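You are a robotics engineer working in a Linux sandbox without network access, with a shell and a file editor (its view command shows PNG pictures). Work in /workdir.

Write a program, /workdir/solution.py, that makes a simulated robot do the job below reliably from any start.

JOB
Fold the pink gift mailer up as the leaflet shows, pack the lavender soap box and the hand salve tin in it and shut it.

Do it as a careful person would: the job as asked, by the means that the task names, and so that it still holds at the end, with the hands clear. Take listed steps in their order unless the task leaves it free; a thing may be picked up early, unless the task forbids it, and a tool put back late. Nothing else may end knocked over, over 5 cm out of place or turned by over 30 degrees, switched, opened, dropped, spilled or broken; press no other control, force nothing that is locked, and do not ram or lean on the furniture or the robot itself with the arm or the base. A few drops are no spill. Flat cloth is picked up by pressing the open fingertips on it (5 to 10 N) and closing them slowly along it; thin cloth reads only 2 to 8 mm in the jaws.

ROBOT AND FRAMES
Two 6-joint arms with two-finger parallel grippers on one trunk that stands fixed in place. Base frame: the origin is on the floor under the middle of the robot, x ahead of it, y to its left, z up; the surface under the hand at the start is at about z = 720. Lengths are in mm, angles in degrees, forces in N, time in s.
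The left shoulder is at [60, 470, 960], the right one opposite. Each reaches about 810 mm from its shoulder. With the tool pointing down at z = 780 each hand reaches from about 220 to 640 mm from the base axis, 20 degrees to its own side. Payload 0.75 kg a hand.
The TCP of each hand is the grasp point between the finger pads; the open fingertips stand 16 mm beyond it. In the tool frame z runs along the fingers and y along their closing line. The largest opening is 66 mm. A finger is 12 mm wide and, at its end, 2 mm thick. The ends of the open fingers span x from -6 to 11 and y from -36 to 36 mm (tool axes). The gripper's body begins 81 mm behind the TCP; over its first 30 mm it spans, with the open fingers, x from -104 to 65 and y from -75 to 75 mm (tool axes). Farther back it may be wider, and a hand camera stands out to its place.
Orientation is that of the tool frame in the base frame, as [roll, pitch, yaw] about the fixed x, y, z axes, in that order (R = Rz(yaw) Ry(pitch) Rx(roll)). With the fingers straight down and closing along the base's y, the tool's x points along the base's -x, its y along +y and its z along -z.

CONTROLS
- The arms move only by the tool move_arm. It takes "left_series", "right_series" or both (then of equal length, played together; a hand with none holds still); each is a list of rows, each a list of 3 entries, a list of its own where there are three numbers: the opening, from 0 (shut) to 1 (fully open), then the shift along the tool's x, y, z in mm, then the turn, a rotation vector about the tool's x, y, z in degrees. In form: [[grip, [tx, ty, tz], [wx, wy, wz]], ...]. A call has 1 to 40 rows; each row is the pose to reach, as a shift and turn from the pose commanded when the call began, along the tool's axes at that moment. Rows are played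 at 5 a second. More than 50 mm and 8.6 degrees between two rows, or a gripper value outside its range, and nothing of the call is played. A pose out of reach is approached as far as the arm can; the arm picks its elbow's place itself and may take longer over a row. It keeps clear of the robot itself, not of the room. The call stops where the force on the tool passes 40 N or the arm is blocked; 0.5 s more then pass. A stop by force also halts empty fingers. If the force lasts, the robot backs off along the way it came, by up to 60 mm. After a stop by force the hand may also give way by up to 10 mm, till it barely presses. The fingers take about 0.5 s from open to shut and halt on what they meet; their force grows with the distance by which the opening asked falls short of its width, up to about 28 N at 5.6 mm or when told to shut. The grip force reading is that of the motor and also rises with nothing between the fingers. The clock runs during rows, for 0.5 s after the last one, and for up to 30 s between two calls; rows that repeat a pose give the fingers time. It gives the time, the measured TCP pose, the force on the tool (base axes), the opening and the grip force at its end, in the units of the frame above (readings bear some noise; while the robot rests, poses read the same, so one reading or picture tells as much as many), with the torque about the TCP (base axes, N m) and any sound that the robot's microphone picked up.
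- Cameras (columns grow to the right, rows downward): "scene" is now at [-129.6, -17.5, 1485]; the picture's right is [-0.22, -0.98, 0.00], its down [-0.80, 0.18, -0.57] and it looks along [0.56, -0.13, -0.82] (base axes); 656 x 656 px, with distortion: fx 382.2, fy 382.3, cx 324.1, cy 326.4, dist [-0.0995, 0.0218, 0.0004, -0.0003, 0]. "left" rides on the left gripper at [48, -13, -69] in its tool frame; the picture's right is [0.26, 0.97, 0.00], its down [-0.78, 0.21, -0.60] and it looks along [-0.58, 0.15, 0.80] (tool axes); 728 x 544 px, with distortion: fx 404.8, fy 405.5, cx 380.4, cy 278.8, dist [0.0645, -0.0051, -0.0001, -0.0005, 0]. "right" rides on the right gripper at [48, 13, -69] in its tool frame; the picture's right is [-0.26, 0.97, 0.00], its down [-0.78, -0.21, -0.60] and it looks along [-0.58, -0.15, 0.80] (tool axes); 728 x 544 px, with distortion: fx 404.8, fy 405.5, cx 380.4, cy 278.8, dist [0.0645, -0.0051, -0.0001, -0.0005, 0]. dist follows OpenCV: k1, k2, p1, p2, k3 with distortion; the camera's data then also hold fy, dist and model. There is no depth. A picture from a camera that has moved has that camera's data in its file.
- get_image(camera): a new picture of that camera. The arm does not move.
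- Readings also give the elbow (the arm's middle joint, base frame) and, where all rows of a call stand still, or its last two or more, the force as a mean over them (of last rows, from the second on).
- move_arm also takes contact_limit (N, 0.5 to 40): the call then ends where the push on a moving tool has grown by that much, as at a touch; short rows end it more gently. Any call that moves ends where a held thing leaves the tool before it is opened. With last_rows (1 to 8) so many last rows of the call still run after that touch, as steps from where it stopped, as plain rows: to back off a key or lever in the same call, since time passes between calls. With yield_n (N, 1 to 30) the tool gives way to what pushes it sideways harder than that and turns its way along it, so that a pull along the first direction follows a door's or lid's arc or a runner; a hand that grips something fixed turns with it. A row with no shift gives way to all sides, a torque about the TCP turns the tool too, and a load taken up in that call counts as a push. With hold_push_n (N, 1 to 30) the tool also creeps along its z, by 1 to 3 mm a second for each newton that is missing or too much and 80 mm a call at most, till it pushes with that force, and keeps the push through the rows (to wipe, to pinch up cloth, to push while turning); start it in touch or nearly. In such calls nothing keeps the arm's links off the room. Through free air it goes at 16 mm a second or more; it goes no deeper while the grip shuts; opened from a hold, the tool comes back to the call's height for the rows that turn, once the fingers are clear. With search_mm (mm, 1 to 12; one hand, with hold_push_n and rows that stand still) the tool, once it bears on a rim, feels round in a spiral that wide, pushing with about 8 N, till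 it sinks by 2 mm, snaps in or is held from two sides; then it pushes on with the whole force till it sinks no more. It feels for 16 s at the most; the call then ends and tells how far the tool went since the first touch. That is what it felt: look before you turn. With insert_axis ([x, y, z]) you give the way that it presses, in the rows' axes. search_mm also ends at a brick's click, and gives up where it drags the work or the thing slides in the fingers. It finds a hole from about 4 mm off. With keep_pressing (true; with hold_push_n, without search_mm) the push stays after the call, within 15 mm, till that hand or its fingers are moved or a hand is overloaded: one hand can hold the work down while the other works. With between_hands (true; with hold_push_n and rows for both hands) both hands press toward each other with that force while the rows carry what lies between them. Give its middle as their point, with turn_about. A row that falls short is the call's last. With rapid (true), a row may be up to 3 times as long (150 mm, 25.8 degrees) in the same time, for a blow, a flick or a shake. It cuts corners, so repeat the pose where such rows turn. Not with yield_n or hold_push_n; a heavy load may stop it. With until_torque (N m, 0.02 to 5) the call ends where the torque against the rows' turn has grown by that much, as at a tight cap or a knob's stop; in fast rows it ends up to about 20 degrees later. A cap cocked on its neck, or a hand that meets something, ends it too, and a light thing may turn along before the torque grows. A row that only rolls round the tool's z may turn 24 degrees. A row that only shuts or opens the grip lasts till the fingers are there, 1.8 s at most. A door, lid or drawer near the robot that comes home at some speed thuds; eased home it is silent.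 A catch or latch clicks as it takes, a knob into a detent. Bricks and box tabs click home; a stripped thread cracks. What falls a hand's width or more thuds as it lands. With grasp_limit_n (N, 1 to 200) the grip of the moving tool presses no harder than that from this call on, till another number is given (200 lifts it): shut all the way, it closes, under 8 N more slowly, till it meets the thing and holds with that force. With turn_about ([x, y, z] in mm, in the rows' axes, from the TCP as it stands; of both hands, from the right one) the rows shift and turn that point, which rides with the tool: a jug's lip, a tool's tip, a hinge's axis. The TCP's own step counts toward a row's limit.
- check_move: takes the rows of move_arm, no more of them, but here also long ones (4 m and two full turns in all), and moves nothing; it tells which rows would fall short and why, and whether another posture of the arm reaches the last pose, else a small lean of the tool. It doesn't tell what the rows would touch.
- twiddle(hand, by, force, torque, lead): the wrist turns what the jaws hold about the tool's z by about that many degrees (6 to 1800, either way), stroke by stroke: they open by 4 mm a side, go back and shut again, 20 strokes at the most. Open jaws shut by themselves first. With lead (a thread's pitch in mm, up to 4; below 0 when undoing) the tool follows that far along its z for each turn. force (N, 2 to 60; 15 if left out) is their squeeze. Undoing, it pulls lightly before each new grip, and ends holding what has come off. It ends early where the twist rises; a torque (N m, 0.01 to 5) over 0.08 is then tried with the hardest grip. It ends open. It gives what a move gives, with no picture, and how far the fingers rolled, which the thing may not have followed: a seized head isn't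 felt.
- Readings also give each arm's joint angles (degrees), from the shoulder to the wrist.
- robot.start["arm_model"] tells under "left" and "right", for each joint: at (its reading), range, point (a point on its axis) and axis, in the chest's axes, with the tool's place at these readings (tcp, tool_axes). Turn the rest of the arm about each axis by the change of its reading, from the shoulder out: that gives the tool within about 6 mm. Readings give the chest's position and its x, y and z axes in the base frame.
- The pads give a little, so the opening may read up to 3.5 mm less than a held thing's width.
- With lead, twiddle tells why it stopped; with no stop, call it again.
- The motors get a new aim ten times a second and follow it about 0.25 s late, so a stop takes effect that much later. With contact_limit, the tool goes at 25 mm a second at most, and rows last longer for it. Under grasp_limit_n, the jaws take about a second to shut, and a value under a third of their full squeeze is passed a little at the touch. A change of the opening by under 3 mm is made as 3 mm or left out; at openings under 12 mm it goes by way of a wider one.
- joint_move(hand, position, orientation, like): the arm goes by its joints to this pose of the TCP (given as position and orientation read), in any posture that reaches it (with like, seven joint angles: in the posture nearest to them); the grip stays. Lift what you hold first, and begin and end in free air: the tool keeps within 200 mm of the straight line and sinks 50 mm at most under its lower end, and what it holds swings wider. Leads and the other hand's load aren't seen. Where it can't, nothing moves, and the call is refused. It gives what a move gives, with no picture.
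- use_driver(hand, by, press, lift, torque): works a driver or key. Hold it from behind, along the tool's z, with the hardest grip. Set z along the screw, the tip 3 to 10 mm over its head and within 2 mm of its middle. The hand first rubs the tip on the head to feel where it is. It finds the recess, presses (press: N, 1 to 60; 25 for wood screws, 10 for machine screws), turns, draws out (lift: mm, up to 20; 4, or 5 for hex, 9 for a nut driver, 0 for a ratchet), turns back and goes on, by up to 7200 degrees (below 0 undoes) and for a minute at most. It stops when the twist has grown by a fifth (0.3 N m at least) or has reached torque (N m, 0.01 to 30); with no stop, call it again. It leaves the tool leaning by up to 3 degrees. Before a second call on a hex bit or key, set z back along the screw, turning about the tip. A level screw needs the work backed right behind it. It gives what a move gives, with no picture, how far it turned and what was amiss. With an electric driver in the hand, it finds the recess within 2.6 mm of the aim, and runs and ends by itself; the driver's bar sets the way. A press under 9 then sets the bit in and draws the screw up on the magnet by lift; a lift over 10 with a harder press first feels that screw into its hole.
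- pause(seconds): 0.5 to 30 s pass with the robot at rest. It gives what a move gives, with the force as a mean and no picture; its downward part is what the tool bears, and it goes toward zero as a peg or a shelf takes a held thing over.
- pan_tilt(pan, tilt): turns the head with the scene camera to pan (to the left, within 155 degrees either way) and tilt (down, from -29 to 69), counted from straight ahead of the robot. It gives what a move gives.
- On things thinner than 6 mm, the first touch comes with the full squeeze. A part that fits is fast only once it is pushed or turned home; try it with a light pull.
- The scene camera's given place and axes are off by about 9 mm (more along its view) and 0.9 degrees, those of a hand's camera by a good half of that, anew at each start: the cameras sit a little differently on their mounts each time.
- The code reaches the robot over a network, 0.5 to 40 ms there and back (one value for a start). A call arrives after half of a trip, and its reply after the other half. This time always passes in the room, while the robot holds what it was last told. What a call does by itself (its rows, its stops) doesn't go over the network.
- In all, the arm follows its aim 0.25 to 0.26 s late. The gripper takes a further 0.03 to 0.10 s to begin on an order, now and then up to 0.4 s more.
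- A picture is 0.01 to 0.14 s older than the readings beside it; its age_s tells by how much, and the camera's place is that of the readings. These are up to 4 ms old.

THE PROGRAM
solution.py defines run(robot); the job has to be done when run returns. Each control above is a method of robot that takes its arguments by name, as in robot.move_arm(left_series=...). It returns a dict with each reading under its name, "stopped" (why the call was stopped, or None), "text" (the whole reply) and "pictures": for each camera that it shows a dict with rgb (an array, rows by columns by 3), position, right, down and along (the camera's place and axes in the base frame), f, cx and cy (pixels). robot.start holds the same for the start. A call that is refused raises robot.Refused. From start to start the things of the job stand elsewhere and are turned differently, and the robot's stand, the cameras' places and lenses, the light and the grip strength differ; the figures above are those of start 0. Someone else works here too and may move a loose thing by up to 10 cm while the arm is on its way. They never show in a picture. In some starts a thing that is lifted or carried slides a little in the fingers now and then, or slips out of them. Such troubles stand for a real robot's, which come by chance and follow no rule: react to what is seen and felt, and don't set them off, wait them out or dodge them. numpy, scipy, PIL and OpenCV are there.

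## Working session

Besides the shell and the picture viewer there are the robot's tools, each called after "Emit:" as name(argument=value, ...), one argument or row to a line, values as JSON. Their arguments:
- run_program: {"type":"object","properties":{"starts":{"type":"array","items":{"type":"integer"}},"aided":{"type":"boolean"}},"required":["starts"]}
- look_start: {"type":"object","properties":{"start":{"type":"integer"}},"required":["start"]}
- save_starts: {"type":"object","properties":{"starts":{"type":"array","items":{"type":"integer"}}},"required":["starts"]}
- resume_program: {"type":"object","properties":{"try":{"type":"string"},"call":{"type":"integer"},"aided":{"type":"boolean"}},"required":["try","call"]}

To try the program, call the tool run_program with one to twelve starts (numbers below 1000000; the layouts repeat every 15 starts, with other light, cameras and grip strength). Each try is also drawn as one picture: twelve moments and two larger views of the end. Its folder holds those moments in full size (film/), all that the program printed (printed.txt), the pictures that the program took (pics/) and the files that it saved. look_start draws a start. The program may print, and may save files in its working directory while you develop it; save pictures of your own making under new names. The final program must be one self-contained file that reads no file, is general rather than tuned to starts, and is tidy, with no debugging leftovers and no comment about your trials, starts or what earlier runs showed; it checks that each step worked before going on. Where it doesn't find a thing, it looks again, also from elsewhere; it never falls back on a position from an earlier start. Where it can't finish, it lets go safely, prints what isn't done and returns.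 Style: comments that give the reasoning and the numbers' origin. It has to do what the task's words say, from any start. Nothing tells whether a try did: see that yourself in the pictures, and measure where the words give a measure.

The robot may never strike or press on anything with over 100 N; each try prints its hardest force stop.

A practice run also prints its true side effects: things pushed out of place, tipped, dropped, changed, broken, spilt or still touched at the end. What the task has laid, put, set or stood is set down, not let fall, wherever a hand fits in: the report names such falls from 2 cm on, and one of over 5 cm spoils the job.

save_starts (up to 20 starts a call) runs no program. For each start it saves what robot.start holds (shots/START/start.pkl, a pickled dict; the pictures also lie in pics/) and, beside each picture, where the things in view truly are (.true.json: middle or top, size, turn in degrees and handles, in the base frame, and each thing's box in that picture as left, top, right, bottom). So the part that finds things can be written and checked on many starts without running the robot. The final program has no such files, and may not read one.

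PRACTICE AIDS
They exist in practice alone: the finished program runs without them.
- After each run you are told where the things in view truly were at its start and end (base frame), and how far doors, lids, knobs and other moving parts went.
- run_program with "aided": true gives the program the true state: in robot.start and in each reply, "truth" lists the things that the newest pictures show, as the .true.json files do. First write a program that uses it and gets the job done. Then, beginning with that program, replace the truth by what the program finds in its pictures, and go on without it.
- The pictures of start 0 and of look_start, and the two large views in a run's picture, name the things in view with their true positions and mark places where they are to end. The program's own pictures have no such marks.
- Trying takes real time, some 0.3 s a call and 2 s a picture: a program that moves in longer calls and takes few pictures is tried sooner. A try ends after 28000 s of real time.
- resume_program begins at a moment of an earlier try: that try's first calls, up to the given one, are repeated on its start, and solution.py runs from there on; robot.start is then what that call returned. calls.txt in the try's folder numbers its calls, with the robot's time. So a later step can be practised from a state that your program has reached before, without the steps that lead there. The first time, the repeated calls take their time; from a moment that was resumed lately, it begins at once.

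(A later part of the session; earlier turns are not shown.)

```bash
cd /workdir && cat src/e_job.py src/h_run.py src/d_calib.py && sed -n 1,110p src/c_vision.py
```

```text
# Head directions (pan, tilt): the first has the work place and the tray in the picture's middle.
HEAD = [(-10, 57), (25, 50), (-45, 50), (0, 69)]


class Watcher(Hands):
    """Keeps track of the mailer with the cameras."""

    mailer = None
    scene_pose = None

    def look(self, arm):
        # A picture is up to 0.14 s older than the readings, and the soft arm still creeps when a call ends.
        self.call("pause", seconds=1)
        return View(self.ask("get_image", camera=arm.name)["pictures"][arm.name], arm.camera())

    def scene(self):
        return View(self.ask("get_image", camera="scene")["pictures"]["scene"], self.scene_pose, thin=3)

    def look_at(self, arm, target, attitudes):
        """A picture of target by a hand's camera, in the first of these attitudes that is in reach, or None."""
        for R in attitudes:
            for distance in (230, 260, 290):
                tip = viewpoint(arm, target, R, distance)
                if tip[2] > 790 and clear_of_deck(tip, R) and arm.joints(tip, R, 1) is not None:
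                    self.play({arm: self.swing(arm, tip, R, 1.0)})
                    return self.look(arm)
        return None

    def seek_blank(self):
        """The flat blank as the scene camera sees it before it is calibrated, and that view."""
        self.scene_pose = None
        for pan, tilt in HEAD:
            self.call("pan_tilt", pan=pan, tilt=tilt)
            view = self.scene()
            blank = find_blank(view)
            if blank is not None:
                blank, agreement = fit_mailer(view, blank, {})
                # The camera's own error, not yet known, makes up to half of the outline miss by a pixel.
                if agreement > 0.3:
                    return blank, view
        raise Failed("the flat mailer is not to be seen")

    def calibrate(self):
        """Finds the errors of both arms and of the scene camera, with the flat blank as the target."""
        self.go_home(*self.arms)
        self.mailer = before = self.seek_blank()[0]
        survey = []
        for arm in self.arms:
            for angles in SURVEY:
                view = self.look_at(arm, before.at(0, 20), [attitude(arm, *angles)])
                if view is not None:
                    survey.append((arm, arm.q, view))
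            self.go_home(arm)
        after, scene = self.seek_blank()
        check(np.abs(after.place - before.place).max() < 2, "the mailer was moved during calibration")
        # Pictures that cannot be matched at first often can once the larger errors are known.
        for _ in range(2):
            shots = []
            for arm, q, view in survey:
                view.pose = arm.camera(q)
                pose = locate_camera(view, self.mailer)
                shots += [(arm, q, pose)] if pose else []
            check(shots, "the hands' cameras did not find the mailer")
            self.mailer, misses = fit_errors(self.arms, shots, self.mailer)
        D("calibrated", len(survey), len(shots), misses.round(1), self.left.errors.round(1), self.right.errors.round(1))
        for arm in self.arms:
            agreeing = sum(shot[0] is arm and miss < 2 for shot, miss in zip(shots, misses))
            check(agreeing >= 4, f"the {arm.name} camera saw too little of the mailer")
        carry_camera(scene, after, self.mailer)
        check(fit_camera(scene, self.mailer, (4, 3, 2, 2)), "the scene camera could not be calibrated")
        self.scene_pose = scene.pose

    def expect(self, folds):
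        self.mailer = self.mailer.folded(folds)

    def update(self, doubts=None):
        """Finds the mailer anew and gives its folds. doubts: panels, each with the angles that it may be at.

        Panels that move together are named together. Where they are hidden, the first choice is taken."""
        doubts = doubts or {}
        view = self.scene()
        # The hands shift it by a centimetre or so; someone else may have moved it by ten.
        # A right fit has 0.6 to 1 of the outline agree, the least against the leaflet's pink; a wrong one under 0.4.
        for span, turn, enough in (15, 5, 0.6), (120, 40, 0.45):
            m = search(view, self.mailer, span, turn)
            for names, choices in doubts.items():
                m = likeliest(view, m, [dict(zip(names.split(", "), np.atleast_1d(angles))) for angles in choices])
            # The back wall carries the tall lid, so its angle shows well in every picture.
            measured = dict.fromkeys(", ".join(("back", *doubts)).split(", "), 6.0)
            fitted, agreement = fit_mailer(view, search(view, m, 12, 4, 4), dict.fromkeys(CREASES, 2.0) | measured)
            D(f"   see {fitted.place} {agreement:.2f}", {name: round(fitted.folds[name]) for name in measured}, V(self, fitted))
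            if agreement > enough:
                self.mailer = Mailer(*fitted.place, m.folds | {name: fitted.folds[name] for name in measured})
                return self.mailer.folds
        raise Failed("the mailer is not to be seen as it should be")


# ---------------------------------------------------------------- the job


def steps_of(job):
    """The leaflet's steps, with the packing put in while the box is still wide open."""
    left, right = job.arms
    return [("finding the mailer", job.calibrate),
            ("the back wall", job.raise_back),
            ("the front wall", job.raise_front),
            ("the right ears", job.fold_ears, right),
            ("the left ears", job.fold_ears, left),
            ("the right wall", job.roll_side, right),
            ("the left wall", job.roll_side, left),
            ("packing the soap", job.pack, SOAP),
            ("packing the tin", job.pack, TIN),
            ("the right wing", job.fold_wing, right),
            ("the left wing", job.fold_wing, left),
            ("shutting the lid", job.shut)]


def attempt(job, step, *arguments):
    """Runs a step up to four times; each begins by looking how things stand. Gives the last trouble, or None."""
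    for _ in range(4):
        try:
            return step(*arguments)
        except Failed as why:
            trouble = why
            F(job, why)
        with suppress(Failed):
            job.withdraw()
    return trouble


def run(robot):
    job = Packer(robot)
    steps = steps_of(job)
    for k, (_, *step) in enumerate(steps):
        trouble = attempt(job, *step)
        if trouble:
            print(f"Stopped because {trouble}. Not done: {', '.join(name for name, *_ in steps[k:])}.")
            return
    with suppress(Failed):
        job.go_home(*job.arms)
    print("The mailer is folded, packed and shut.")
# ---------------------------------------------------------------- calibration

# How large each of an arm's errors is likely to be (degrees and mm), in the order of Arm.errors.
ERROR_SIZES = vec(1, 1, 1, 2.5, 1.5, 1.5, 4, 4, 3, 0.3, 0.3, 3.5, 3.5, 3.5, 0.35, 0.35, 0.35)
# Hand attitudes from which the blank is viewed: lean toward the other arm, lean toward the robot,
# roll. They spread over the attitudes that the job uses, so that every joint's error shows.
SURVEY = [(20, 20, 0), (10, 25, -55), (45, 15, -30), (50, -10, 30), (40, 25, 70), (20, -10, 130), (-5, 0, 90),
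          (0, 5, 30)]
# Corners of the gripper's rail, cameras and wrist, in the tool frame.
BODY = np.array([(x, y, z) for x in (-37, 33) for y in (-77, 77) for z in (-77, -103)]
                + [(67, y, z) for y in (-25, 25) for z in (-72, -97)]
                + [(x, y, z) for x, z in ((-120, -120), (-96, -93), (-75, -142)) for y in (-32, 32)]
                + [(x, y, -200) for x in (-40, 40) for y in (-30, 30)], float)
# The deck that carries the arms ends at x = 160 and z = 822; the robot keeps 13 mm more away from it.
DECK_X, DECK_Z = 180.0, 840.0


def attitude(arm, inward, back, roll):
    return rot(-arm.side * inward * X) @ rot(back * Y) @ rot(-arm.side * roll * Z) @ DOWN


def clear_of_deck(tip, R):
    points = tip + (BODY - TIP) @ R.T
    return not ((points[:, 0] < DECK_X + 5) & (points[:, 2] < DECK_Z + 10)).any()


def viewpoint(arm, target, R, distance):
    """Fingertip place from which the hand's camera sees target in its picture's free upper middle."""
    ray = R @ arm.mount[1] @ unit([0, -0.15, 1])
    return target - distance * ray - R @ (arm.mount[0] - TIP)


def fit_errors(arms, shots, mailer):
    """Fits the arms' errors and the blank's place to shots: (arm, joints, camera pose in the mailer's frame)."""
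    def unpack(x):
        return dict(zip(arms, x[3:].reshape(-1, 17))), Mailer(*x[:3])

    def misses(x):
        errors, m = unpack(x)
        out = []
        for arm, q, (C, R) in shots:
            tip, (c, A) = arm.pose(q, errors[arm])[0], arm.camera(q, errors[arm])
            turn = m.R @ R @ A.T
            # The miss is taken at the fingertips, where it matters; a picture is good to 0.3 mm and 0.08 degrees.
            out += [(m.at(*C) + turn @ (tip - c) - tip) / 0.3, rotvec(turn) / 0.08]
        return np.concatenate(out + [e / ERROR_SIZES for e in errors.values()])

    start = np.concatenate([[mailer.x, mailer.y, mailer.yaw]] + [arm.errors for arm in arms])
    fit = least_squares(misses, start, loss="soft_l1", f_scale=3.0, x_scale="jac", max_nfev=30)
    errors, mailer = unpack(fit.x)
    for arm in arms:
        q = arm.goal_joints()
        arm.errors = errors[arm]
        arm.goal = arm.pose(q)
    return mailer, 0.3 * np.linalg.norm(fit.fun[:6 * len(shots)].reshape(-1, 6)[:, :3], axis=1)


# ---------------------------------------------------------------- pictures


def axes_of(picture):
    u, _, vt = np.linalg.svd(np.column_stack([picture["right"], picture["down"], picture["along"]]))
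    return u @ vt


def patches(faint, strong):
    """Those connected areas of a faint colour that have it strongly in five pixels or more."""
    count, parts = cv2.connectedComponents(np.uint8(faint))
    return np.uint8(np.bincount(parts[faint & strong], minlength=count)[parts] >= 5)


class View:
    """A picture with its camera's pose and the colour maps that the fits use."""

    def __init__(self, picture, pose=None, thin=11):
        self.rgb = np.asarray(picture["rgb"])
        self.f = vec(picture["f"], picture.get("fy", picture["f"]))
        self.c = vec(picture["cx"], picture["cy"])
        self.dist = np.array(picture.get("dist", np.zeros(5)), float)
        self.pose = pose or (np.array(picture["position"], float), axes_of(picture))
        smooth = cv2.GaussianBlur(self.rgb.astype(np.float32), (0, 0), 0.8)
        r, g, b = np.moveaxis(smooth, -1, 0)
        self.light = r + g + b + 30
        # Wood, paper and the robot have as much green as the mean of red and blue, in any light. The card
        # lacks a tenth of its light in green, lit or shaded. The lower quartile stands for the colour cast,
        # within limits, since card or tray may fill the picture.
        share = (r + b - 2 * g) / self.light
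        share -= np.clip(np.percentile(share[::4, ::4], 25), -0.035, 0.01)
        self.magenta = share * self.light
        # The card has 0.7 to 0.85 times as much blue as red, the soap box about as much or more.
        # Where the red is overexposed, half as much of the card's colour shows.
        self.pink = ((share > np.where(r > 245, 0.025, 0.055)) & (b < 0.92 * r)).astype(np.uint8)
        # A gift's colour is faint on thin, blurred rims, and elsewhere farther from grey than any cast takes white.
        self.purple = patches((share > 0.04) & (b > 0.92 * r) & (b > 1.05 * g), (b - g > 0.06 * self.light) & (b > 80))
        self.green = patches((share < -0.04) & (g > 0.95 * r), (g - np.maximum(r, b) > 0.04 * self.light) & (g > 50))
        # Black and dark grey areas are the robot, unless they are thin (in pixels), as the card's cut edges are.
        white = np.percentile(r[::4, ::4], 99)
        grey = (np.abs(share) < 0.055) & (r - b < 0.27 * r) & (r < 0.5 * white) | (r < 0.28 * white)
        kernel = np.ones((thin, thin))
        self.hidden = cv2.dilate(cv2.morphologyEx(grey.astype(np.uint8), cv2.MORPH_OPEN, kernel), np.ones((thin + 2,) * 2))
        self.hidden[:4] = self.hidden[-4:] = self.hidden[:, :4] = self.hidden[:, -4:] = 1

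    def project(self, points, pose=None):
        C, R = pose or self.pose
        P = (points - C) @ R
        xy = P[..., :2] / np.maximum(P[..., 2:], 1e-3)
        x, y = xy[..., 0], xy[..., 1]
        k1, k2, p1, p2 = self.dist[:4]
        r = np.minimum(x * x + y * y, 3.0)
        k = 1 + k1 * r + k2 * r * r
        bent = np.stack([x * k + 2 * p1 * x * y + p2 * (r + 2 * x * x),
                         y * k + 2 * p2 * x * y + p1 * (r + 2 * y * y)], -1)
        return bent * self.f + self.c

    def rays(self, pixels):
        K = np.array([[self.f[0], 0, self.c[0]], [0, self.f[1], self.c[1]], [0, 0, 1]])
        xy = cv2.undistortPoints(np.asarray(pixels, float).reshape(-1, 1, 2), K, self.dist).reshape(-1, 2)
        return np.column_stack([xy, np.ones(len(xy))]) @ self.pose[1].T

    def on_plane(self, pixels, z):
        C, rays = self.pose[0], self.rays(pixels)
        return C + rays * ((z - C[2]) / rays[:, 2:])

    def sample(self, image, pixels, order=0, outside=0):
        return map_coordinates(image, [pixels[..., 1], pixels[..., 0]], order=order, cval=outside)

    def across(self, points, along, outward):
        """The pixels of points on an edge, and the picture's direction across the edge, outward."""
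        at = self.project(points)
        t = self.project(points + 0.5 * along) - at
        n = np.stack([t[:, 1], -t[:, 0]], 1) / (np.linalg.norm(t, axis=1, keepdims=True) + 1e-9)
        return at, n * np.sign(((self.project(points + 0.5 * outward) - at) * n).sum(1, keepdims=True))

    def find_edges(self, points, along, outward, reach):
        """For points on the card's outline: where the pink ends, within reach pixels across the edge."""
        at, n = self.across(points, along, outward)
        s = np.arange(-reach - 3, reach + 3.01, 0.5)
        line = at[:, None] + n[:, None] * s[:, None]
        colour, hidden = self.sample(self.magenta, line, 1), self.sample(self.hidden, line, outside=1)
        drop = np.zeros_like(colour)
        drop[:, 6:-6] = (colour[:, 4:-8] - colour[:, 8:-4]) * self.sample(self.pink, line)[:, 2:-10]
        drop[hidden > 0] = 0
        i, j = np.arange(len(at)), np.clip((drop * np.exp(-0.5 * (s / reach) ** 2)).argmax(1), 1, len(s) - 2)
        before, peak, after = drop[i, j - 1], drop[i, j], drop[i, j + 1]
        finer = np.clip(0.5 * (before - after) / (before - 2 * peak + after - 1e-6), -1, 1)
        seen = (hidden[:, len(s) // 2] == 0) & ((points - self.pose[0]) @ self.pose[1][:, 2] > 20)
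        # Grain makes steps of up to 8 in this colour; the edge of shaded card makes one of about 18.
        return seen, seen & (peak > 10), at + n * (s[j] + 0.5 * finer)[:, None], n


# ---------------------------------------------------------------- the mailer

TABLE = 720.0
CARD = 2.7
# The die line in the mailer's own frame (mm): origin in the middle of the floor, u to the right,
# v toward the lid. Each panel: parent, a point on its crease, the crease's axis, and its outline,
# anticlockwise. Panels of the left side are mirror images of those of the right.
EAR = [(89.75, 62.3), (141, 62.3), (144.8, 66.4), (144.9, 104), (119.7, 118), (89.75, 120)]
HALF = {
    "back ear": ("back", (89.75, 0), -Y, EAR),
    "front ear": ("front", (89.75, 0), -Y, [(u, -v) for u, v in EAR[::-1]]),
    "outer": ("floor", (93.2, 0), -Y, [(93.2, -60.4), (156.3, -60.4), (156.3, 60.4), (93.2, 60.4)]),
    "top": ("outer", (156.3, 0), -Y, [(156.3, -56.6), (163.1, -56.3), (163.1, 56.3), (156.3, 56.6)]),
    "inner": ("top", (163.1, 0), -Y, [(163.1, -56.3), (224.1, -53.4), (224.1, 53.4), (163.1, 56.3)]),
    "wing": ("lid", (81.7, 0), -Y, [(81.7, 124), (96.1, 127.8), (108, 135.8), (117.9, 146.1), (127.3, 158.8),
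                                    (136, 173.3), (136.1, 211.4), (81.7, 230.6)]),
}
```

```bash
cd /workdir && cat src/g_pack.py
```

```text
# ---------------------------------------------------------------- packing and shutting


class Packer(Folder):
    """Packs the gifts and shuts the lid."""

    def settle(self):
        """Finds the made-up box, and draws it to the packing place if it lies too far from there."""
        self.update()
        if not self.lies_at(PACK, 16, 6):
            self.hold_wall(self.right, PACK)
            self.go(self.right, (None, None, 0.35, 0), (self.right.goal[0] + 80 * Z,), (self.mailer.at(220, -30, 130),))
            self.update()

    def placing(self, lean):
        """The right hand's attitude in the box: it leans to the front, which keeps its body off the lid."""
        return self.tool((0, -sin(lean), cos(lean)), (1, 0, 0), (0, -1, 0))

    def seek(self, gift):
        """Looks for a gift on the table, then in the box, then with the hand's camera round the box."""
        arm, m = self.right, self.mailer
        found = find_gift(self.scene(), gift)
        if found is not None and np.abs(m.R.T @ (found[0] - m.at(0, 0)))[0] > 90:
            return found
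        # With the fingers straight down the camera looks over the front wall, and the hand's body clears the lid.
        self.go(arm, (m.at(200, -35, 155), self.tool(Z, X, -Y), 1.0), (m.at(0, -35, 155),))
        found = find_gift(self.look(arm), gift)
        self.go(arm, (m.at(200, -35, 155),))
        for target in (m.at(170, 0), vec(370, -350, TABLE), vec(270, -250, TABLE)) if found is None else ():
            view = self.look_at(arm, target, [attitude(arm, 10, 10, roll) for roll in (0, 40)])
            found = view and find_gift(view, gift)
            if found is not None:
                break
        check(found is not None, f"the {gift.name} is not to be seen")
        return found

    def is_packed(self, gift, centre, angle):
        """Whether a gift lies in its half of the box, clear of where the wings and the tuck come down."""
        m = self.mailer
        u, v, _ = m.R.T @ (centre - m.at(0, 0))
        skew = abs(cos(angle - m.yaw)) if gift.length > gift.width else 0
        half_u, half_v = (gift.width + skew * gift.length) / 2, (gift.length + skew * gift.width) / 2
        D(f"   {gift.name} at u {u:.1f} v {v:.1f} skew {skew:.2f}")
        return abs(u - gift.slot) < 24 and abs(u) + half_u < 77 and half_u - abs(u) < 12 and -51 < v - half_v and v + half_v < 60

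    def grasp_pose(self, gift, centre, angle):
        """Across the gift's width, in the attitude that suits the arm best; the tips stay 8 mm off the floor."""
        arm, m = self.right, self.mailer

        def ease(choice):
            """How far the joints stay from their ends, and the wrist from straight, on the way to the box."""
            lean, turn = choice
            R, q, least = rot(turn * Z) @ self.placing(lean), 1, 30
            way = between((centre + R @ vec(20, 0, -115), R), (centre, R), 6)
            for pose in way + between((centre, R), (m.at(190, 0, 50), self.placing(lean)), 12):
                q = arm.joints(*pose, q)
                if q is None or not clear_of_deck(*pose):
                    return -np.inf
                least = min(least, abs(q[4]), *(q - LOW), *(HIGH - q))
            # The greater lean leaves the hand more room in the box.
            return least - 0.05 * abs((turn + 180) % 360 - 180) + 2 * lean * (least > 12)

        in_box = np.abs(m.R.T @ (centre - m.at(0, 0)))[0] < 90
        if gift.length > gift.width:
            turns = [(angle - m.yaw) % 180 - 90, (angle - m.yaw) % 180 + 90][:2 - in_box]
        else:
            turns = [0] if in_box else range(0, 360, 30)
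        lean, turn = max(((lean, turn) for lean in (31, 22) for turn in turns), key=ease)
        return centre + 8 * Z, rot(turn * Z) @ self.placing(lean)

    def pick(self, gift, centre, angle):
        arm = self.right
        # The gift is looked at again from just above, till it lies where the hand was aimed.
        for _ in range(3):
            tip, R = self.grasp_pose(gift, centre, angle)
            self.play({arm: self.reach(arm, tip + R @ vec(15, 0, -85), R, 1.0, 30 * Z)})
            found = find_gift(self.look(arm), gift)
            check(found is not None, f"the {gift.name} is gone from where it was seen")
            shift = np.linalg.norm(found[0] - centre)
            centre, angle = found
            D(f"   {gift.name} shift {shift:.1f}", centre, round(angle))
            if shift < 15:
                break
        tip, R = self.grasp_pose(gift, centre, angle)
        self.go(arm, (tip - 35 * R[:, 2], R), (tip,), step=15)
        T(self, "at", arm)
        # 8 N hold ten times its weight and do not dent a carton.
        self.go(arm, (None, None, 0.0), (), (), (), grasp_limit_n=8)
        T(self, "gripped", arm)
        check(abs(arm.width - gift.width) < 5, f"the fingers missed the {gift.name}")
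        return arm.pose()[0][2] - FOOT

    def put_in(self, gift, height):
        """Carries the held gift, low while it can, and sets it down in the box; height is the tips' above its foot."""
        arm, m = self.right, self.mailer
        lean = np.degrees(np.arccos(-arm.goal[1][2, 2]))
        # Along v the hand has a centimetre of play, between the front wall at its fingers and the lid at its body.
        spot, R = m.at(gift.slot, np.interp(lean, (22, 31), (-5, 11)), CARD + height), self.placing(lean)
        in_box = np.abs(m.R.T @ (arm.goal[0] - m.at(0, 0)))[0] < 90
        # The arm sags by 7 mm out here, which leaves the gift 10 mm over the wall.
        over_wall = [(m.at(190, 0, 45 + height), R), (m.at(150, 0, 85 + height),), (m.at(gift.slot, 0, 85 + height),)]
        self.go(arm, (arm.goal[0] + 25 * Z,), *[] if in_box else over_wall, step=25)
        T(self, "over", arm)
        if arm.width > gift.width - 8:
            self.go(arm, (spot + 30 * Z, R), (spot + 8 * Z,), step=15)
            self.go(arm, (spot, None, None, -2 * Z), (), step=3)
            T(self, "down", arm)
        # The fingers open only a little, since the other gift may lie beside them.
        spot = arm.pose()[0] - m.way(np.sign(gift.slot), 0, 0) * 2
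        self.go(arm, (spot, None, (gift.width + 7) / OPENING, 0), (vec(*spot[:2], TABLE + 100),), step=15, grasp_limit_n=200)
        self.go(arm, (m.at(200, -20, 130),))

    def pack(self, gift):
        self.go_home(self.left)
        for _ in range(4):
            self.settle()
            found = self.seek(gift)
            if self.is_packed(gift, *found):
                return
            self.put_in(gift, self.pick(gift, *found))
        raise Failed(f"the {gift.name} does not lie in the box")

    def beside(self, arm, lean, camera):
        """Fingers that point at the lid's edge from the side, one before it and one behind."""
        return self.tool((-arm.side * cos(lean), 0, sin(lean)), (0, 1, 0), (0, 0, camera))

    def pinch_tuck(self, arm):
        m = self.mailer
        # Where the tuck points at the robot, the hand must not lean the same way, or it would meet the deck.
        ahead = m.folds["lid"] + m.folds["tuck"]
        R = rot(ahead * m.R @ X) @ self.beside(arm, 25 - 0.3 * ahead, 1)
        self.play({arm: self.reach(arm, m.on("tuck", -60 * arm.side, 277, CARD / 2), R, 0.6, -90 * R[:, 2])})
        self.go(arm, (None, None, 0.0), (), ())
        T(self, "pinched", arm)
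        check(arm.width > 1, "the fingers missed the tuck")

    def unpinch(self, arm):
        self.go(arm, (None, None, None, 0), (None, None, 0.5), (arm.goal[0] - 130 * arm.goal[1][:, 2],))

    def fold_wing(self, arm):
        """While the other hand holds the lid, one finger folds a wing right over and squeezes it against the other."""
        s, other, wing = -arm.side, self.other(arm), arm.name + " wing"
        self.settle()
        self.go_home(*self.arms)
        self.pinch_tuck(other)
        self.go(other, (None, None, None, -8 * Z))
        self.update()
        m, R = self.mailer, self.beside(arm, 15, -1)
        A, t = m.frame("lid")
        hinge, o, n = t + A @ vec(81.7 * s, 190, CARD / 2), s * A[:, 0], A[:, 2]
        off = m.way(s, 0, 0.2) * 60

        def at(along, ahead, opening, force=2.0):
            """The front fingertip so far out from the crease and before the lid."""
            normal = unit(n * along - o * ahead)
            return hinge + along * o + (ahead - opening / 2) * n, R, opening / OPENING, force * normal

        self.play({arm: self.reach(arm, *at(36, -22, 10)[:3], off)})
        sweep = (36, 0, 25), (36, 18, 42), (32, 37, 58), (18, 46, 64), (2, 48, 64), (-20, 43, 56), (-35, 26, 34)
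        # Squeezed flat on the lid, the wing comes to rest at 90 degrees.
        self.go(arm, *[at(*k) for k in sweep], (hinge - 36 * o + n * CARD / 2, None, 0.0, 0), (), step=10)
        T(self, f"{wing} squeezed", arm, expect={wing: 178})
        layers = arm.width
        self.go(arm, at(-33, 30, 45, 0), at(-15, 47, 64, 0), at(10, 48, 64, 0), at(30, 45, 64, 0), step=12)
        self.go(arm, (arm.goal[0] + 2 * off,))
        self.unpinch(other)
        # Lid and wing together read 6 mm, the lid alone 2.
        check(layers > 4, f"the fingers missed the {wing}")
        self.expect({wing: 90})
        check(self.update({wing: (90, 0)})[wing] > 60, f"the {wing} is not folded in")
        self.expect({wing: 90})

    def bend_by_tuck(self, panel, to, rest):
        """Takes the tuck between the fingers, bends its own crease or the lid's to an angle and eases it to its rest."""
        arm, m = self.right, self.mailer
        self.pinch_tuck(arm)
        A, t = m.frame("tuck")
        spot, R = A.T @ (arm.goal[0] - t), A.T @ arm.goal[1]

        def at(angle):
            A, t = m.folded({panel: angle}).frame("tuck")
            return t + A @ spot, A @ R

        self.go(arm, *map(at, np.linspace(m.folds[panel], to, 11)), turn=5)
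        T(self, "bent", arm, expect={panel: to})
        self.call("pause", seconds=6)
        self.go(arm, *map(at, np.linspace(to, rest, 5)))
        self.unpinch(arm)
        self.go(arm, (m.at(200, 20, 240),))
        self.expect({panel: rest})

    def lid_hand(self, tilt):
        """The right hand's attitude astride the lid, and the way from its back finger to its front one."""
        lean = np.interp(tilt, (-48, 0, 20), (60, 25, 14))
        R = self.tool((sin(lean), -cos(lean) * sin(tilt), cos(lean) * cos(tilt)), (0, cos(tilt), sin(tilt)), (-1, 0, 0))
        return R, self.mailer.way(0, -cos(tilt), -sin(tilt))

    def lid_push(self, angle, tilt, v=220, opening=OPENING, gap=0.0, force=1.0):
        """The stop with the back fingertip on the lid, which is folded to this angle."""
        R, ahead = self.lid_hand(tilt)
        A, t = self.mailer.folded({"lid": angle}).frame("lid")
        back = t + A @ vec(0, v, -gap - 6 * abs(A[:, 2] @ R[:, 0]))
        return back + ahead * opening / 2, R, opening / OPENING, force * A[:, 2]

    def ridge_pinch(self, angle, fold, down=0.0):
        """The stop with one fingertip on the lid and one on the tuck, so that the opening sets the fold between them."""
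        R, ahead = self.lid_hand(min(angle + fold / 2 - 90, 18))
        m = self.mailer.folded({"lid": angle, "tuck": fold})
        front, n = m.on("tuck", 0, 269), m.frame("lid")[0][:, 2]
        opening = (front - m.on("lid", 0, 200)) @ n / (ahead @ n)
        force = np.interp(fold, (60, 100), (0.5, 2.2)) * m.frame("tuck")[0][:, 2] - down * Z
        return front - ahead * opening / 2, R, opening / OPENING, force

    def find_lid(self):
        """How far the lid is down. From the front, ajar looks like shut, so a hand's camera looks from the side."""
        folds = self.mailer.folds
        self.update({"tuck, lid": [(folds["tuck"], folds["lid"]), (56, 25), (56, 0)]})
        m = self.mailer
        view = self.look_at(self.right, m.at(40, 0, 70), [attitude(self.right, 35, 0, roll) for roll in (90, 60)])
        check(view is not None, "the lid cannot be looked at")
        # A lid whose tuck has missed the box springs back to under 65 degrees.
        self.mailer = likeliest(view, m, [{"tuck": 56 if angle < 65 else 90, "lid": angle}
                                          for angle in (0, 15, 30, 40, 45, 50, 55, 60, 70, 80, 90)])
        D("   lid", self.mailer.folds["lid"])
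        return self.mailer.folds["lid"]

    def tuck_in(self):
        """Brings the lid down to 78 degrees, with the tuck inside the front wall."""
        arm = self.right
        if self.mailer.folds["lid"] > 30:
            # The fingers can fold the tuck only while the lid springs against them, so it is bent open again.
            self.bend_by_tuck("lid", -15, 20)
        if self.mailer.folds["tuck"] < 35:
            # Folded to 100 degrees only, the tuck rests at 56; its spring against the front wall keeps the lid shut.
            self.bend_by_tuck("tuck", 100, 58)
            check(self.update({"tuck": (56, 0)})["tuck"] > 35, "the tuck is not folded")
        mark(self, "flaps")
        self.play({arm: self.reach(arm, *self.lid_push(0, -48, gap=8)[:3], self.mailer.way(0.3, 0.5, 0.8) * 70)})
        self.expect({"lid": 48})
        self.go(arm, *[self.lid_push(a, a - 50) for a in (0, 10, 20, 30, 40, 48)], step=6)
        T(self, "lid 48", arm, self.left, expect={"lid": 48})
        # The tuck's edge clears the front wall only if it is folded past 110 degrees while the lid passes 60.
        self.go(arm, *[self.ridge_pinch(48, a) for a in (60, 70, 80, 90, 97, 104, 111, 118)], step=5)
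        T(self, "tuck 118", arm, expect={"lid": 48, "tuck": 118})
        # The ridge between lid and tuck wedges the fingers upward with about 3 N.
        self.go(arm, *[self.ridge_pinch(*k) for k in ((54, 118, 1), (60, 118, 2), (65, 116, 3), (70, 112, 3))], step=5)
        T(self, "in", arm, expect={"lid": 70, "tuck": 112})
        # The fingers open bit by bit, or the lid would rise and let the tuck out again.
        self.go(arm, self.lid_push(73, 14, 195, 52, force=2.5), self.lid_push(78, 12, 195, 57, force=2), step=6)
        T(self, "78", arm, expect={"lid": 78, "tuck": 95})

    def shut(self):
        arm, other = self.right, self.left
        # A lid that has been moved before is in the way of a hold on the wall, and may have come to rest anywhere.
        if self.mailer.folds["lid"]:
            self.find_lid()
            self.go_home(arm)
        else:
            self.settle()
        # The left hand's open fingers hold the box down by the outer edge of its left wall, clear of the lid.
        R = self.tool((-sin(35), 0, cos(35)), (0, 1, 0), (1, 0, 1))
        self.press(other, -94.5, -18, R, 1.0, 15, w=65.8 - 6 * sin(35))
        if self.update()["lid"] < 65:
            self.tuck_in()
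        else:
            self.play({arm: self.reach(arm, *self.lid_push(70, 10, 195)[:3], 50 * Z)})
        self.go(arm, *[self.lid_push(a, 10, 195) for a in (83, 88)], step=6)
        self.go(arm, self.lid_push(90, 10, 195, force=4), ())
        T(self, "press", arm, expect={"lid": 90, "tuck": 90})
        # Time lets the lid's crease creep, so that it springs back the less.
        self.call("pause", seconds=10)
        self.let_go(arm, (arm.goal[0] + 60 * Z,), (arm.goal[0] + self.mailer.way(1, 0, 0.5) * 170,))
        self.leave_flap(other)
        self.go_home(other)
        self.expect({"lid": 90, "tuck": 90})
        check(self.find_lid() > 85, "the lid does not stay shut")
```

```bash
cd /workdir && grep -n -E "astride|ear held|ridge|curl 22|squeezed|slid|seated|heard|RETRY|DONE" runs/098_start29/log.txt | cut -c1-260 | head -50; echo; cat runs/100_start29/log.txt | cut -c1-260
```

```text
2:[45] DONE finding the mailer: | off [0. 0.] 0.0
20:[103] DONE the back wall: B=83 rbe=-3 lbe=-1 | off [ 0. -0.] 0.5
31:[134] DONE the front wall: F=89 rfe=-17 lfe=-17 | off [0.2 0.6] 0.2
39:[149] DONE the right ears: rfe=82 | off [-0.8 0.3] 0.0
47:[164] DONE the left ears: lfe=84 | off [-0.1 0. ] 0.3
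57:[194] astride: rI=18 | off [-0.9 0.5] 0.3 | r miss [-2 -3 -2] F [2 0 4] w 31 f-/right outer:1 f+/right inner:-1
58:[198] ear held: F=92 rbe=97 lfe=90 rT=56 rI=16 | off [-1.5 0.5] 0.1 | l miss [-1 -2 1] F [-4 -5 9] w 3 f+/left front ear:1 f-/left front ear:-1
59:[202] ear held: B=90 rbe=90 lfe=84 lbe=71 rT=55 | off [-1.2 1.4] -0.5 | l miss [-5 3 -0] F [-1 3 7] w 3 f+/left back ear:0 f-/left back ear:-0 f-/left front ear:1
61:[204] ridge: rO=88 rT=79 rI=13 | off [ 0.2 -0.2] 0.0 | r miss [ 1 -3 -1] F [13 -7 27] w 33 f-/right front ear:-0 f-/right outer:0 f+/right inner:-1
63:[208] curl 22: F=91 B=91 lfe=87 lbe=72 rT=98 rI=58 | off [-0.6 0.9] 1.2 | r miss [-2 0 1] F [ 2 -2 3] w 29 f-/right front ear:-4 f-/right outer:-0 f+/right inner:0
65:[210] squeezed: lbe=70 rO=90 rT=70 rI=110 lO=2 | off [ 3.1 -0.9] 1.4 tilt 3 z 726.0 | r miss [ 1 -1 1] F [-2 0 -2] w 8 f-/right back ear:1 f-/right front ear:-6 f-/right outer:-2 f-/right top:-1
67:[212] slid: lfe=85 lO=1 | off [ 2.9 -3.1] 0.7 | r miss [ 2 -3 -3] F [ 3 -1 10] w 9 f-/right front ear:-4 f-/right outer:-1 f+/right inner:0
68:[215] seated: F=90 B=92 rbe=88 rO=51 rT=50 rI=69 | off [ 3.2 -2.8] 0.9 | r miss [ 1 0 -1] F [ 1 2 15] w 0 f+/right inner:0 f-/right inner:-1
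70:RETRY 221 the right wall does not stand [('roll_side', 1391), ('check', 57)]
76:[237] astride: rbe=88 rO=84 rT=57 | off [-0.6 -0.5] -0.1 | r miss [ 3 1 -6] F [-1 1 -1] w 30 f-/right outer:0 f+/right top:1 f+/right inner:-0
77:[241] ear held: F=92 lfe=92 rO=83 rT=55 | off [-1.7 3.6] 0.7 | l miss [ 0 -3 -0] F [-3 -2 6] w 3 f+/left front ear:1 f-/left front ear:-0
78:[245] ear held: F=90 B=92 rbe=89 lfe=84 lbe=77 rO=80 | off [-5.6 -7.2] -6.0 | l miss [-2 3 -0] F [1 2 7] w 3 f+/left back ear:0 f-/left back ear:-0 f-/left front ear:-7
80:[247] ridge: rT=48 rI=74 | off [-0.2 -1.4] -0.7 | r miss [ 7 7 -4] F [ 3 3 20] w 33 f+/right top:1 f+/right inner:-1
83:[253] curl 22: B=90 lbe=78 rO=88 rT=66 rI=91 | off [-0.4 -1.4] -0.2 | r miss [-1 3 2] F [ 1 -1 2] w 29 f-/right front ear:-2 f-/right outer:-0 f+/right inner:1
87:[260] squeezed: lfe=82 lbe=77 rO=90 rT=69 rI=111 | off [ 1.3 -5.3] -1.4 tilt 1 z 723.0 | r miss [ 1 -2 -1] F [-3 1 -2] w 8 f-/right front ear:-4 f-/right outer:-2 f-/right top:-0 f+/right inner:0
89:[262] slid: F=91 lfe=82 | off [ 1.5 -6.1] -1.6 | r miss [ 1 -2 -2] F [ 2 -1 10] w 9 f-/right front ear:-3 f-/right outer:-1 f+/right inner:1
90:[265] seated: rbe=87 rO=50 rT=52 rI=68 | off [ 1.6 -6.3] -1.4 | r miss [ 1 -1 -1] F [-1 2 14] w 0 f+/right inner:0 f-/right inner:-0
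92:RETRY 271 the right wall does not stand [('roll_side', 1391), ('check', 57)]
98:[287] astride: rbe=88 rO=83 rT=56 rI=63 | off [-0.4 0. ] 0.1 | r miss [ 4 -0 -6] F [ 0 0 -1] w 30 f+/right top:1 f+/right inner:-1
99:[291] ear held: F=92 B=80 lfe=92 rO=82 rT=54 | off [-1.8 3.9] 0.4 | l miss [-0 -3 -1] F [-3 -2 7] w 3 f+/left front ear:1 f-/left front ear:-1
100:[295] ear held: F=90 B=92 rbe=89 lfe=84 rO=77 rT=52 | off [-7.3 -5.6] -5.7 | l miss [-3 4 1] F [-0 2 6] w 3 f+/left back ear:0 f-/left back ear:-0 f-/left front ear:-6
102:[297] ridge: lbe=78 rT=54 rI=65 | off [-0.6 -1.5] -0.5 | r miss [ 8 10 -2] F [12 1 24] w 30 f+/right inner:-1
103:[298] curl 22: rO=89 rT=2 rI=139 rW=17 | off [-1.5 -1.2] -0.1 | r miss [-4 6 13] F [ 5 -2 14] w 33 f-/right front ear:-3 f-/right outer:-1 f+/right inner:0
105:[300] squeezed: B=90 rO=90 rT=58 rI=121 rW=5 | off [ 0.3 -4.8] -1.2 | r miss [0 0 0] F [-5 1 -3] w 8 f-/right front ear:-4 f-/right outer:-1 f+/right inner:-0
107:[302] slid: rbe=90 rT=60 rI=120 | off [ 0.4 -5.3] -1.0 | r miss [0 0 8] F [10 -7 24] w 8 f-/right front ear:-4 f-/right outer:-1 f-/right top:1 f+/right inner:0
108:[305] seated: rbe=87 rO=48 rT=37 rI=84 | off [ 0.7 -5.8] -1.3 | r miss [ 2 -0 -1] F [-1 -0 16] w 0 f+/right inner:0 f-/right inner:-0
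110:RETRY 311 the right wall does not stand [('roll_side', 1391), ('check', 57)]
116:[327] astride: rbe=88 rO=83 rT=39 rI=78 | off [-0.5 -0.1] 0.3 | r miss [ 4 -1 -6] F [ 1 0 -0] w 30 f+/right top:1 f+/right inner:-1
117:[331] ear held: F=92 lfe=92 rT=38 | off [-1.6 3.3] 0.4 | l miss [-0 -3 -0] F [-1 -3 7] w 3 f+/left front ear:0 f-/left front ear:-0
118:[335] ear held: F=91 B=90 rbe=89 lfe=84 lbe=74 rO=81 rT=36 | off [-2.7 -1.3] -2.5 | l miss [-3 3 0] F [0 3 6] w 2 f+/left back ear:-0 f-/left back ear:-0 f-/left front ear:-3
120:[337] ridge: rT=39 rI=87 | off [-0.8 -0.5] 0.2 | r miss [ 3 3 -5] F [ 3 1 22] w 32 f+/right top:-0 f+/right inner:-1
121:[338] curl 22: rO=89 rT=52 rI=106 | off [-0.8 -0.5] 0.2 | r miss [-0 0 0] F [ 2 -0 2] w 29 f-/right front ear:-2 f-/right outer:1 f+/right inner:1
123:[340] squeezed: rbe=90 rO=90 rT=59 rI=121 | off [ 1.6 -2. ] -0.2 tilt 2 z 724.0 | r miss [ 0 -2 -1] F [-5 -1 -1] w 8 f-/right front ear:-5 f-/right outer:-1 f-/right top:0 f+/right inner:1
125:[342] slid: lfe=82 rT=61 rI=118 | off [ 1.8 -3.6] -0.5 | r miss [ 2 -3 -1] F [ 3 -1 11] w 9 f-/right front ear:-3 f-/right outer:-0 f+/right inner:-0
126:[345] seated: lid=-8 rbe=87 rO=48 rT=35 rI=86 | off [ 2.5 -4.2] -0.6 | r miss [ 1 -1 -1] F [ 0 -0 16] w 0 f+/right inner:-1 f-/right inner:-1
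128:RETRY 351 the right wall does not stand [('roll_side', 1391), ('check', 57)]

[215] resumed: rfe=90 rbe=90 lfe=84 lbe=70 rO=90 rT=70 rI=110 | off [ 3. -2.8] 0.9 | r miss [ 0 0 -0] F [-4 2 -2] w 9 f-/right outer:-1 f+/right inner:0
[216] second stroke 0: B=91 | off [ 2.8 -3.9] 0.9 | r miss [ 2 -6 -3] F [ 3 -4 11] w 9 f-/right outer:-1 f+/right inner:1
[217] opened: lbe=69 rO=89 rT=71 rI=97 lO=2 | off [ 5. -2.5] 1.8 tilt 2 z 725.0 | r miss [-0 -1 0] F [-4 2 -3] w 22
[218] squeezed: rO=90 rT=69 rI=111 | off [ 3.7 -3.2] 1.2 tilt 3 z 726.0 | r miss [ 2 -2 -4] F [-4 3 -2] w 8 f-/right back ear:1 f-/right outer:-2 f-/right top:-1 f+/right inner:1
[220] slid 0: lO=1 | off [ 2.7 -6.2] -0.0 | r miss [ 2 -7 -5] F [ 4 -3 13] w 9 f-/right outer:-1 f+/right inner:1
[221] slid 0: lfe=85 lbe=70 | off [ 2.1 -5.9] 0.2 | r miss [ 2 -7 -6] F [ 4 -6 14] w 9 cube/front:-0 f-/right outer:-0 f+/right inner:0
[222] opened: lfe=84 lbe=67 rO=89 rT=71 rI=95 | off [ 5.7 -1.1] 3.0 tilt 1 z 724.0 | r miss [-1 -1 -0] F [-4 2 -2] w 22 f-/right outer:-1 f-/right top:-1
[223] squeezed: lbe=69 rO=90 rT=68 rI=112 lO=2 | off [ 2.4 -1.8] 1.6 tilt 2 z 725.0 | r miss [ 1 -4 -4] F [-3 1 -5] w 8 f-/right outer:-2 f-/right top:-1 f+/right inner:0
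[225] slid 0: rT=70 rI=110 | off [ 1.7 -5.1] 0.6 | r miss [ 1 -7 -7] F [ 3 -3 17] w 9 f-/right outer:-0 f+/right inner:0
[226] slid 0: | off [ 1.7 -5.1] 0.6 | r miss [ 1 -9 -8] F [ 5 -5 17] w 9 cube/front:0 f-/right outer:-0 f+/right inner:0
[227] left it: rfe=86 rbe=88 lbe=66 rO=51 rT=52 rI=65 lO=0 | off [6. 1.2] 4.6 | r miss [ 1 -0 1] F [-3 1 -2] w 66
```

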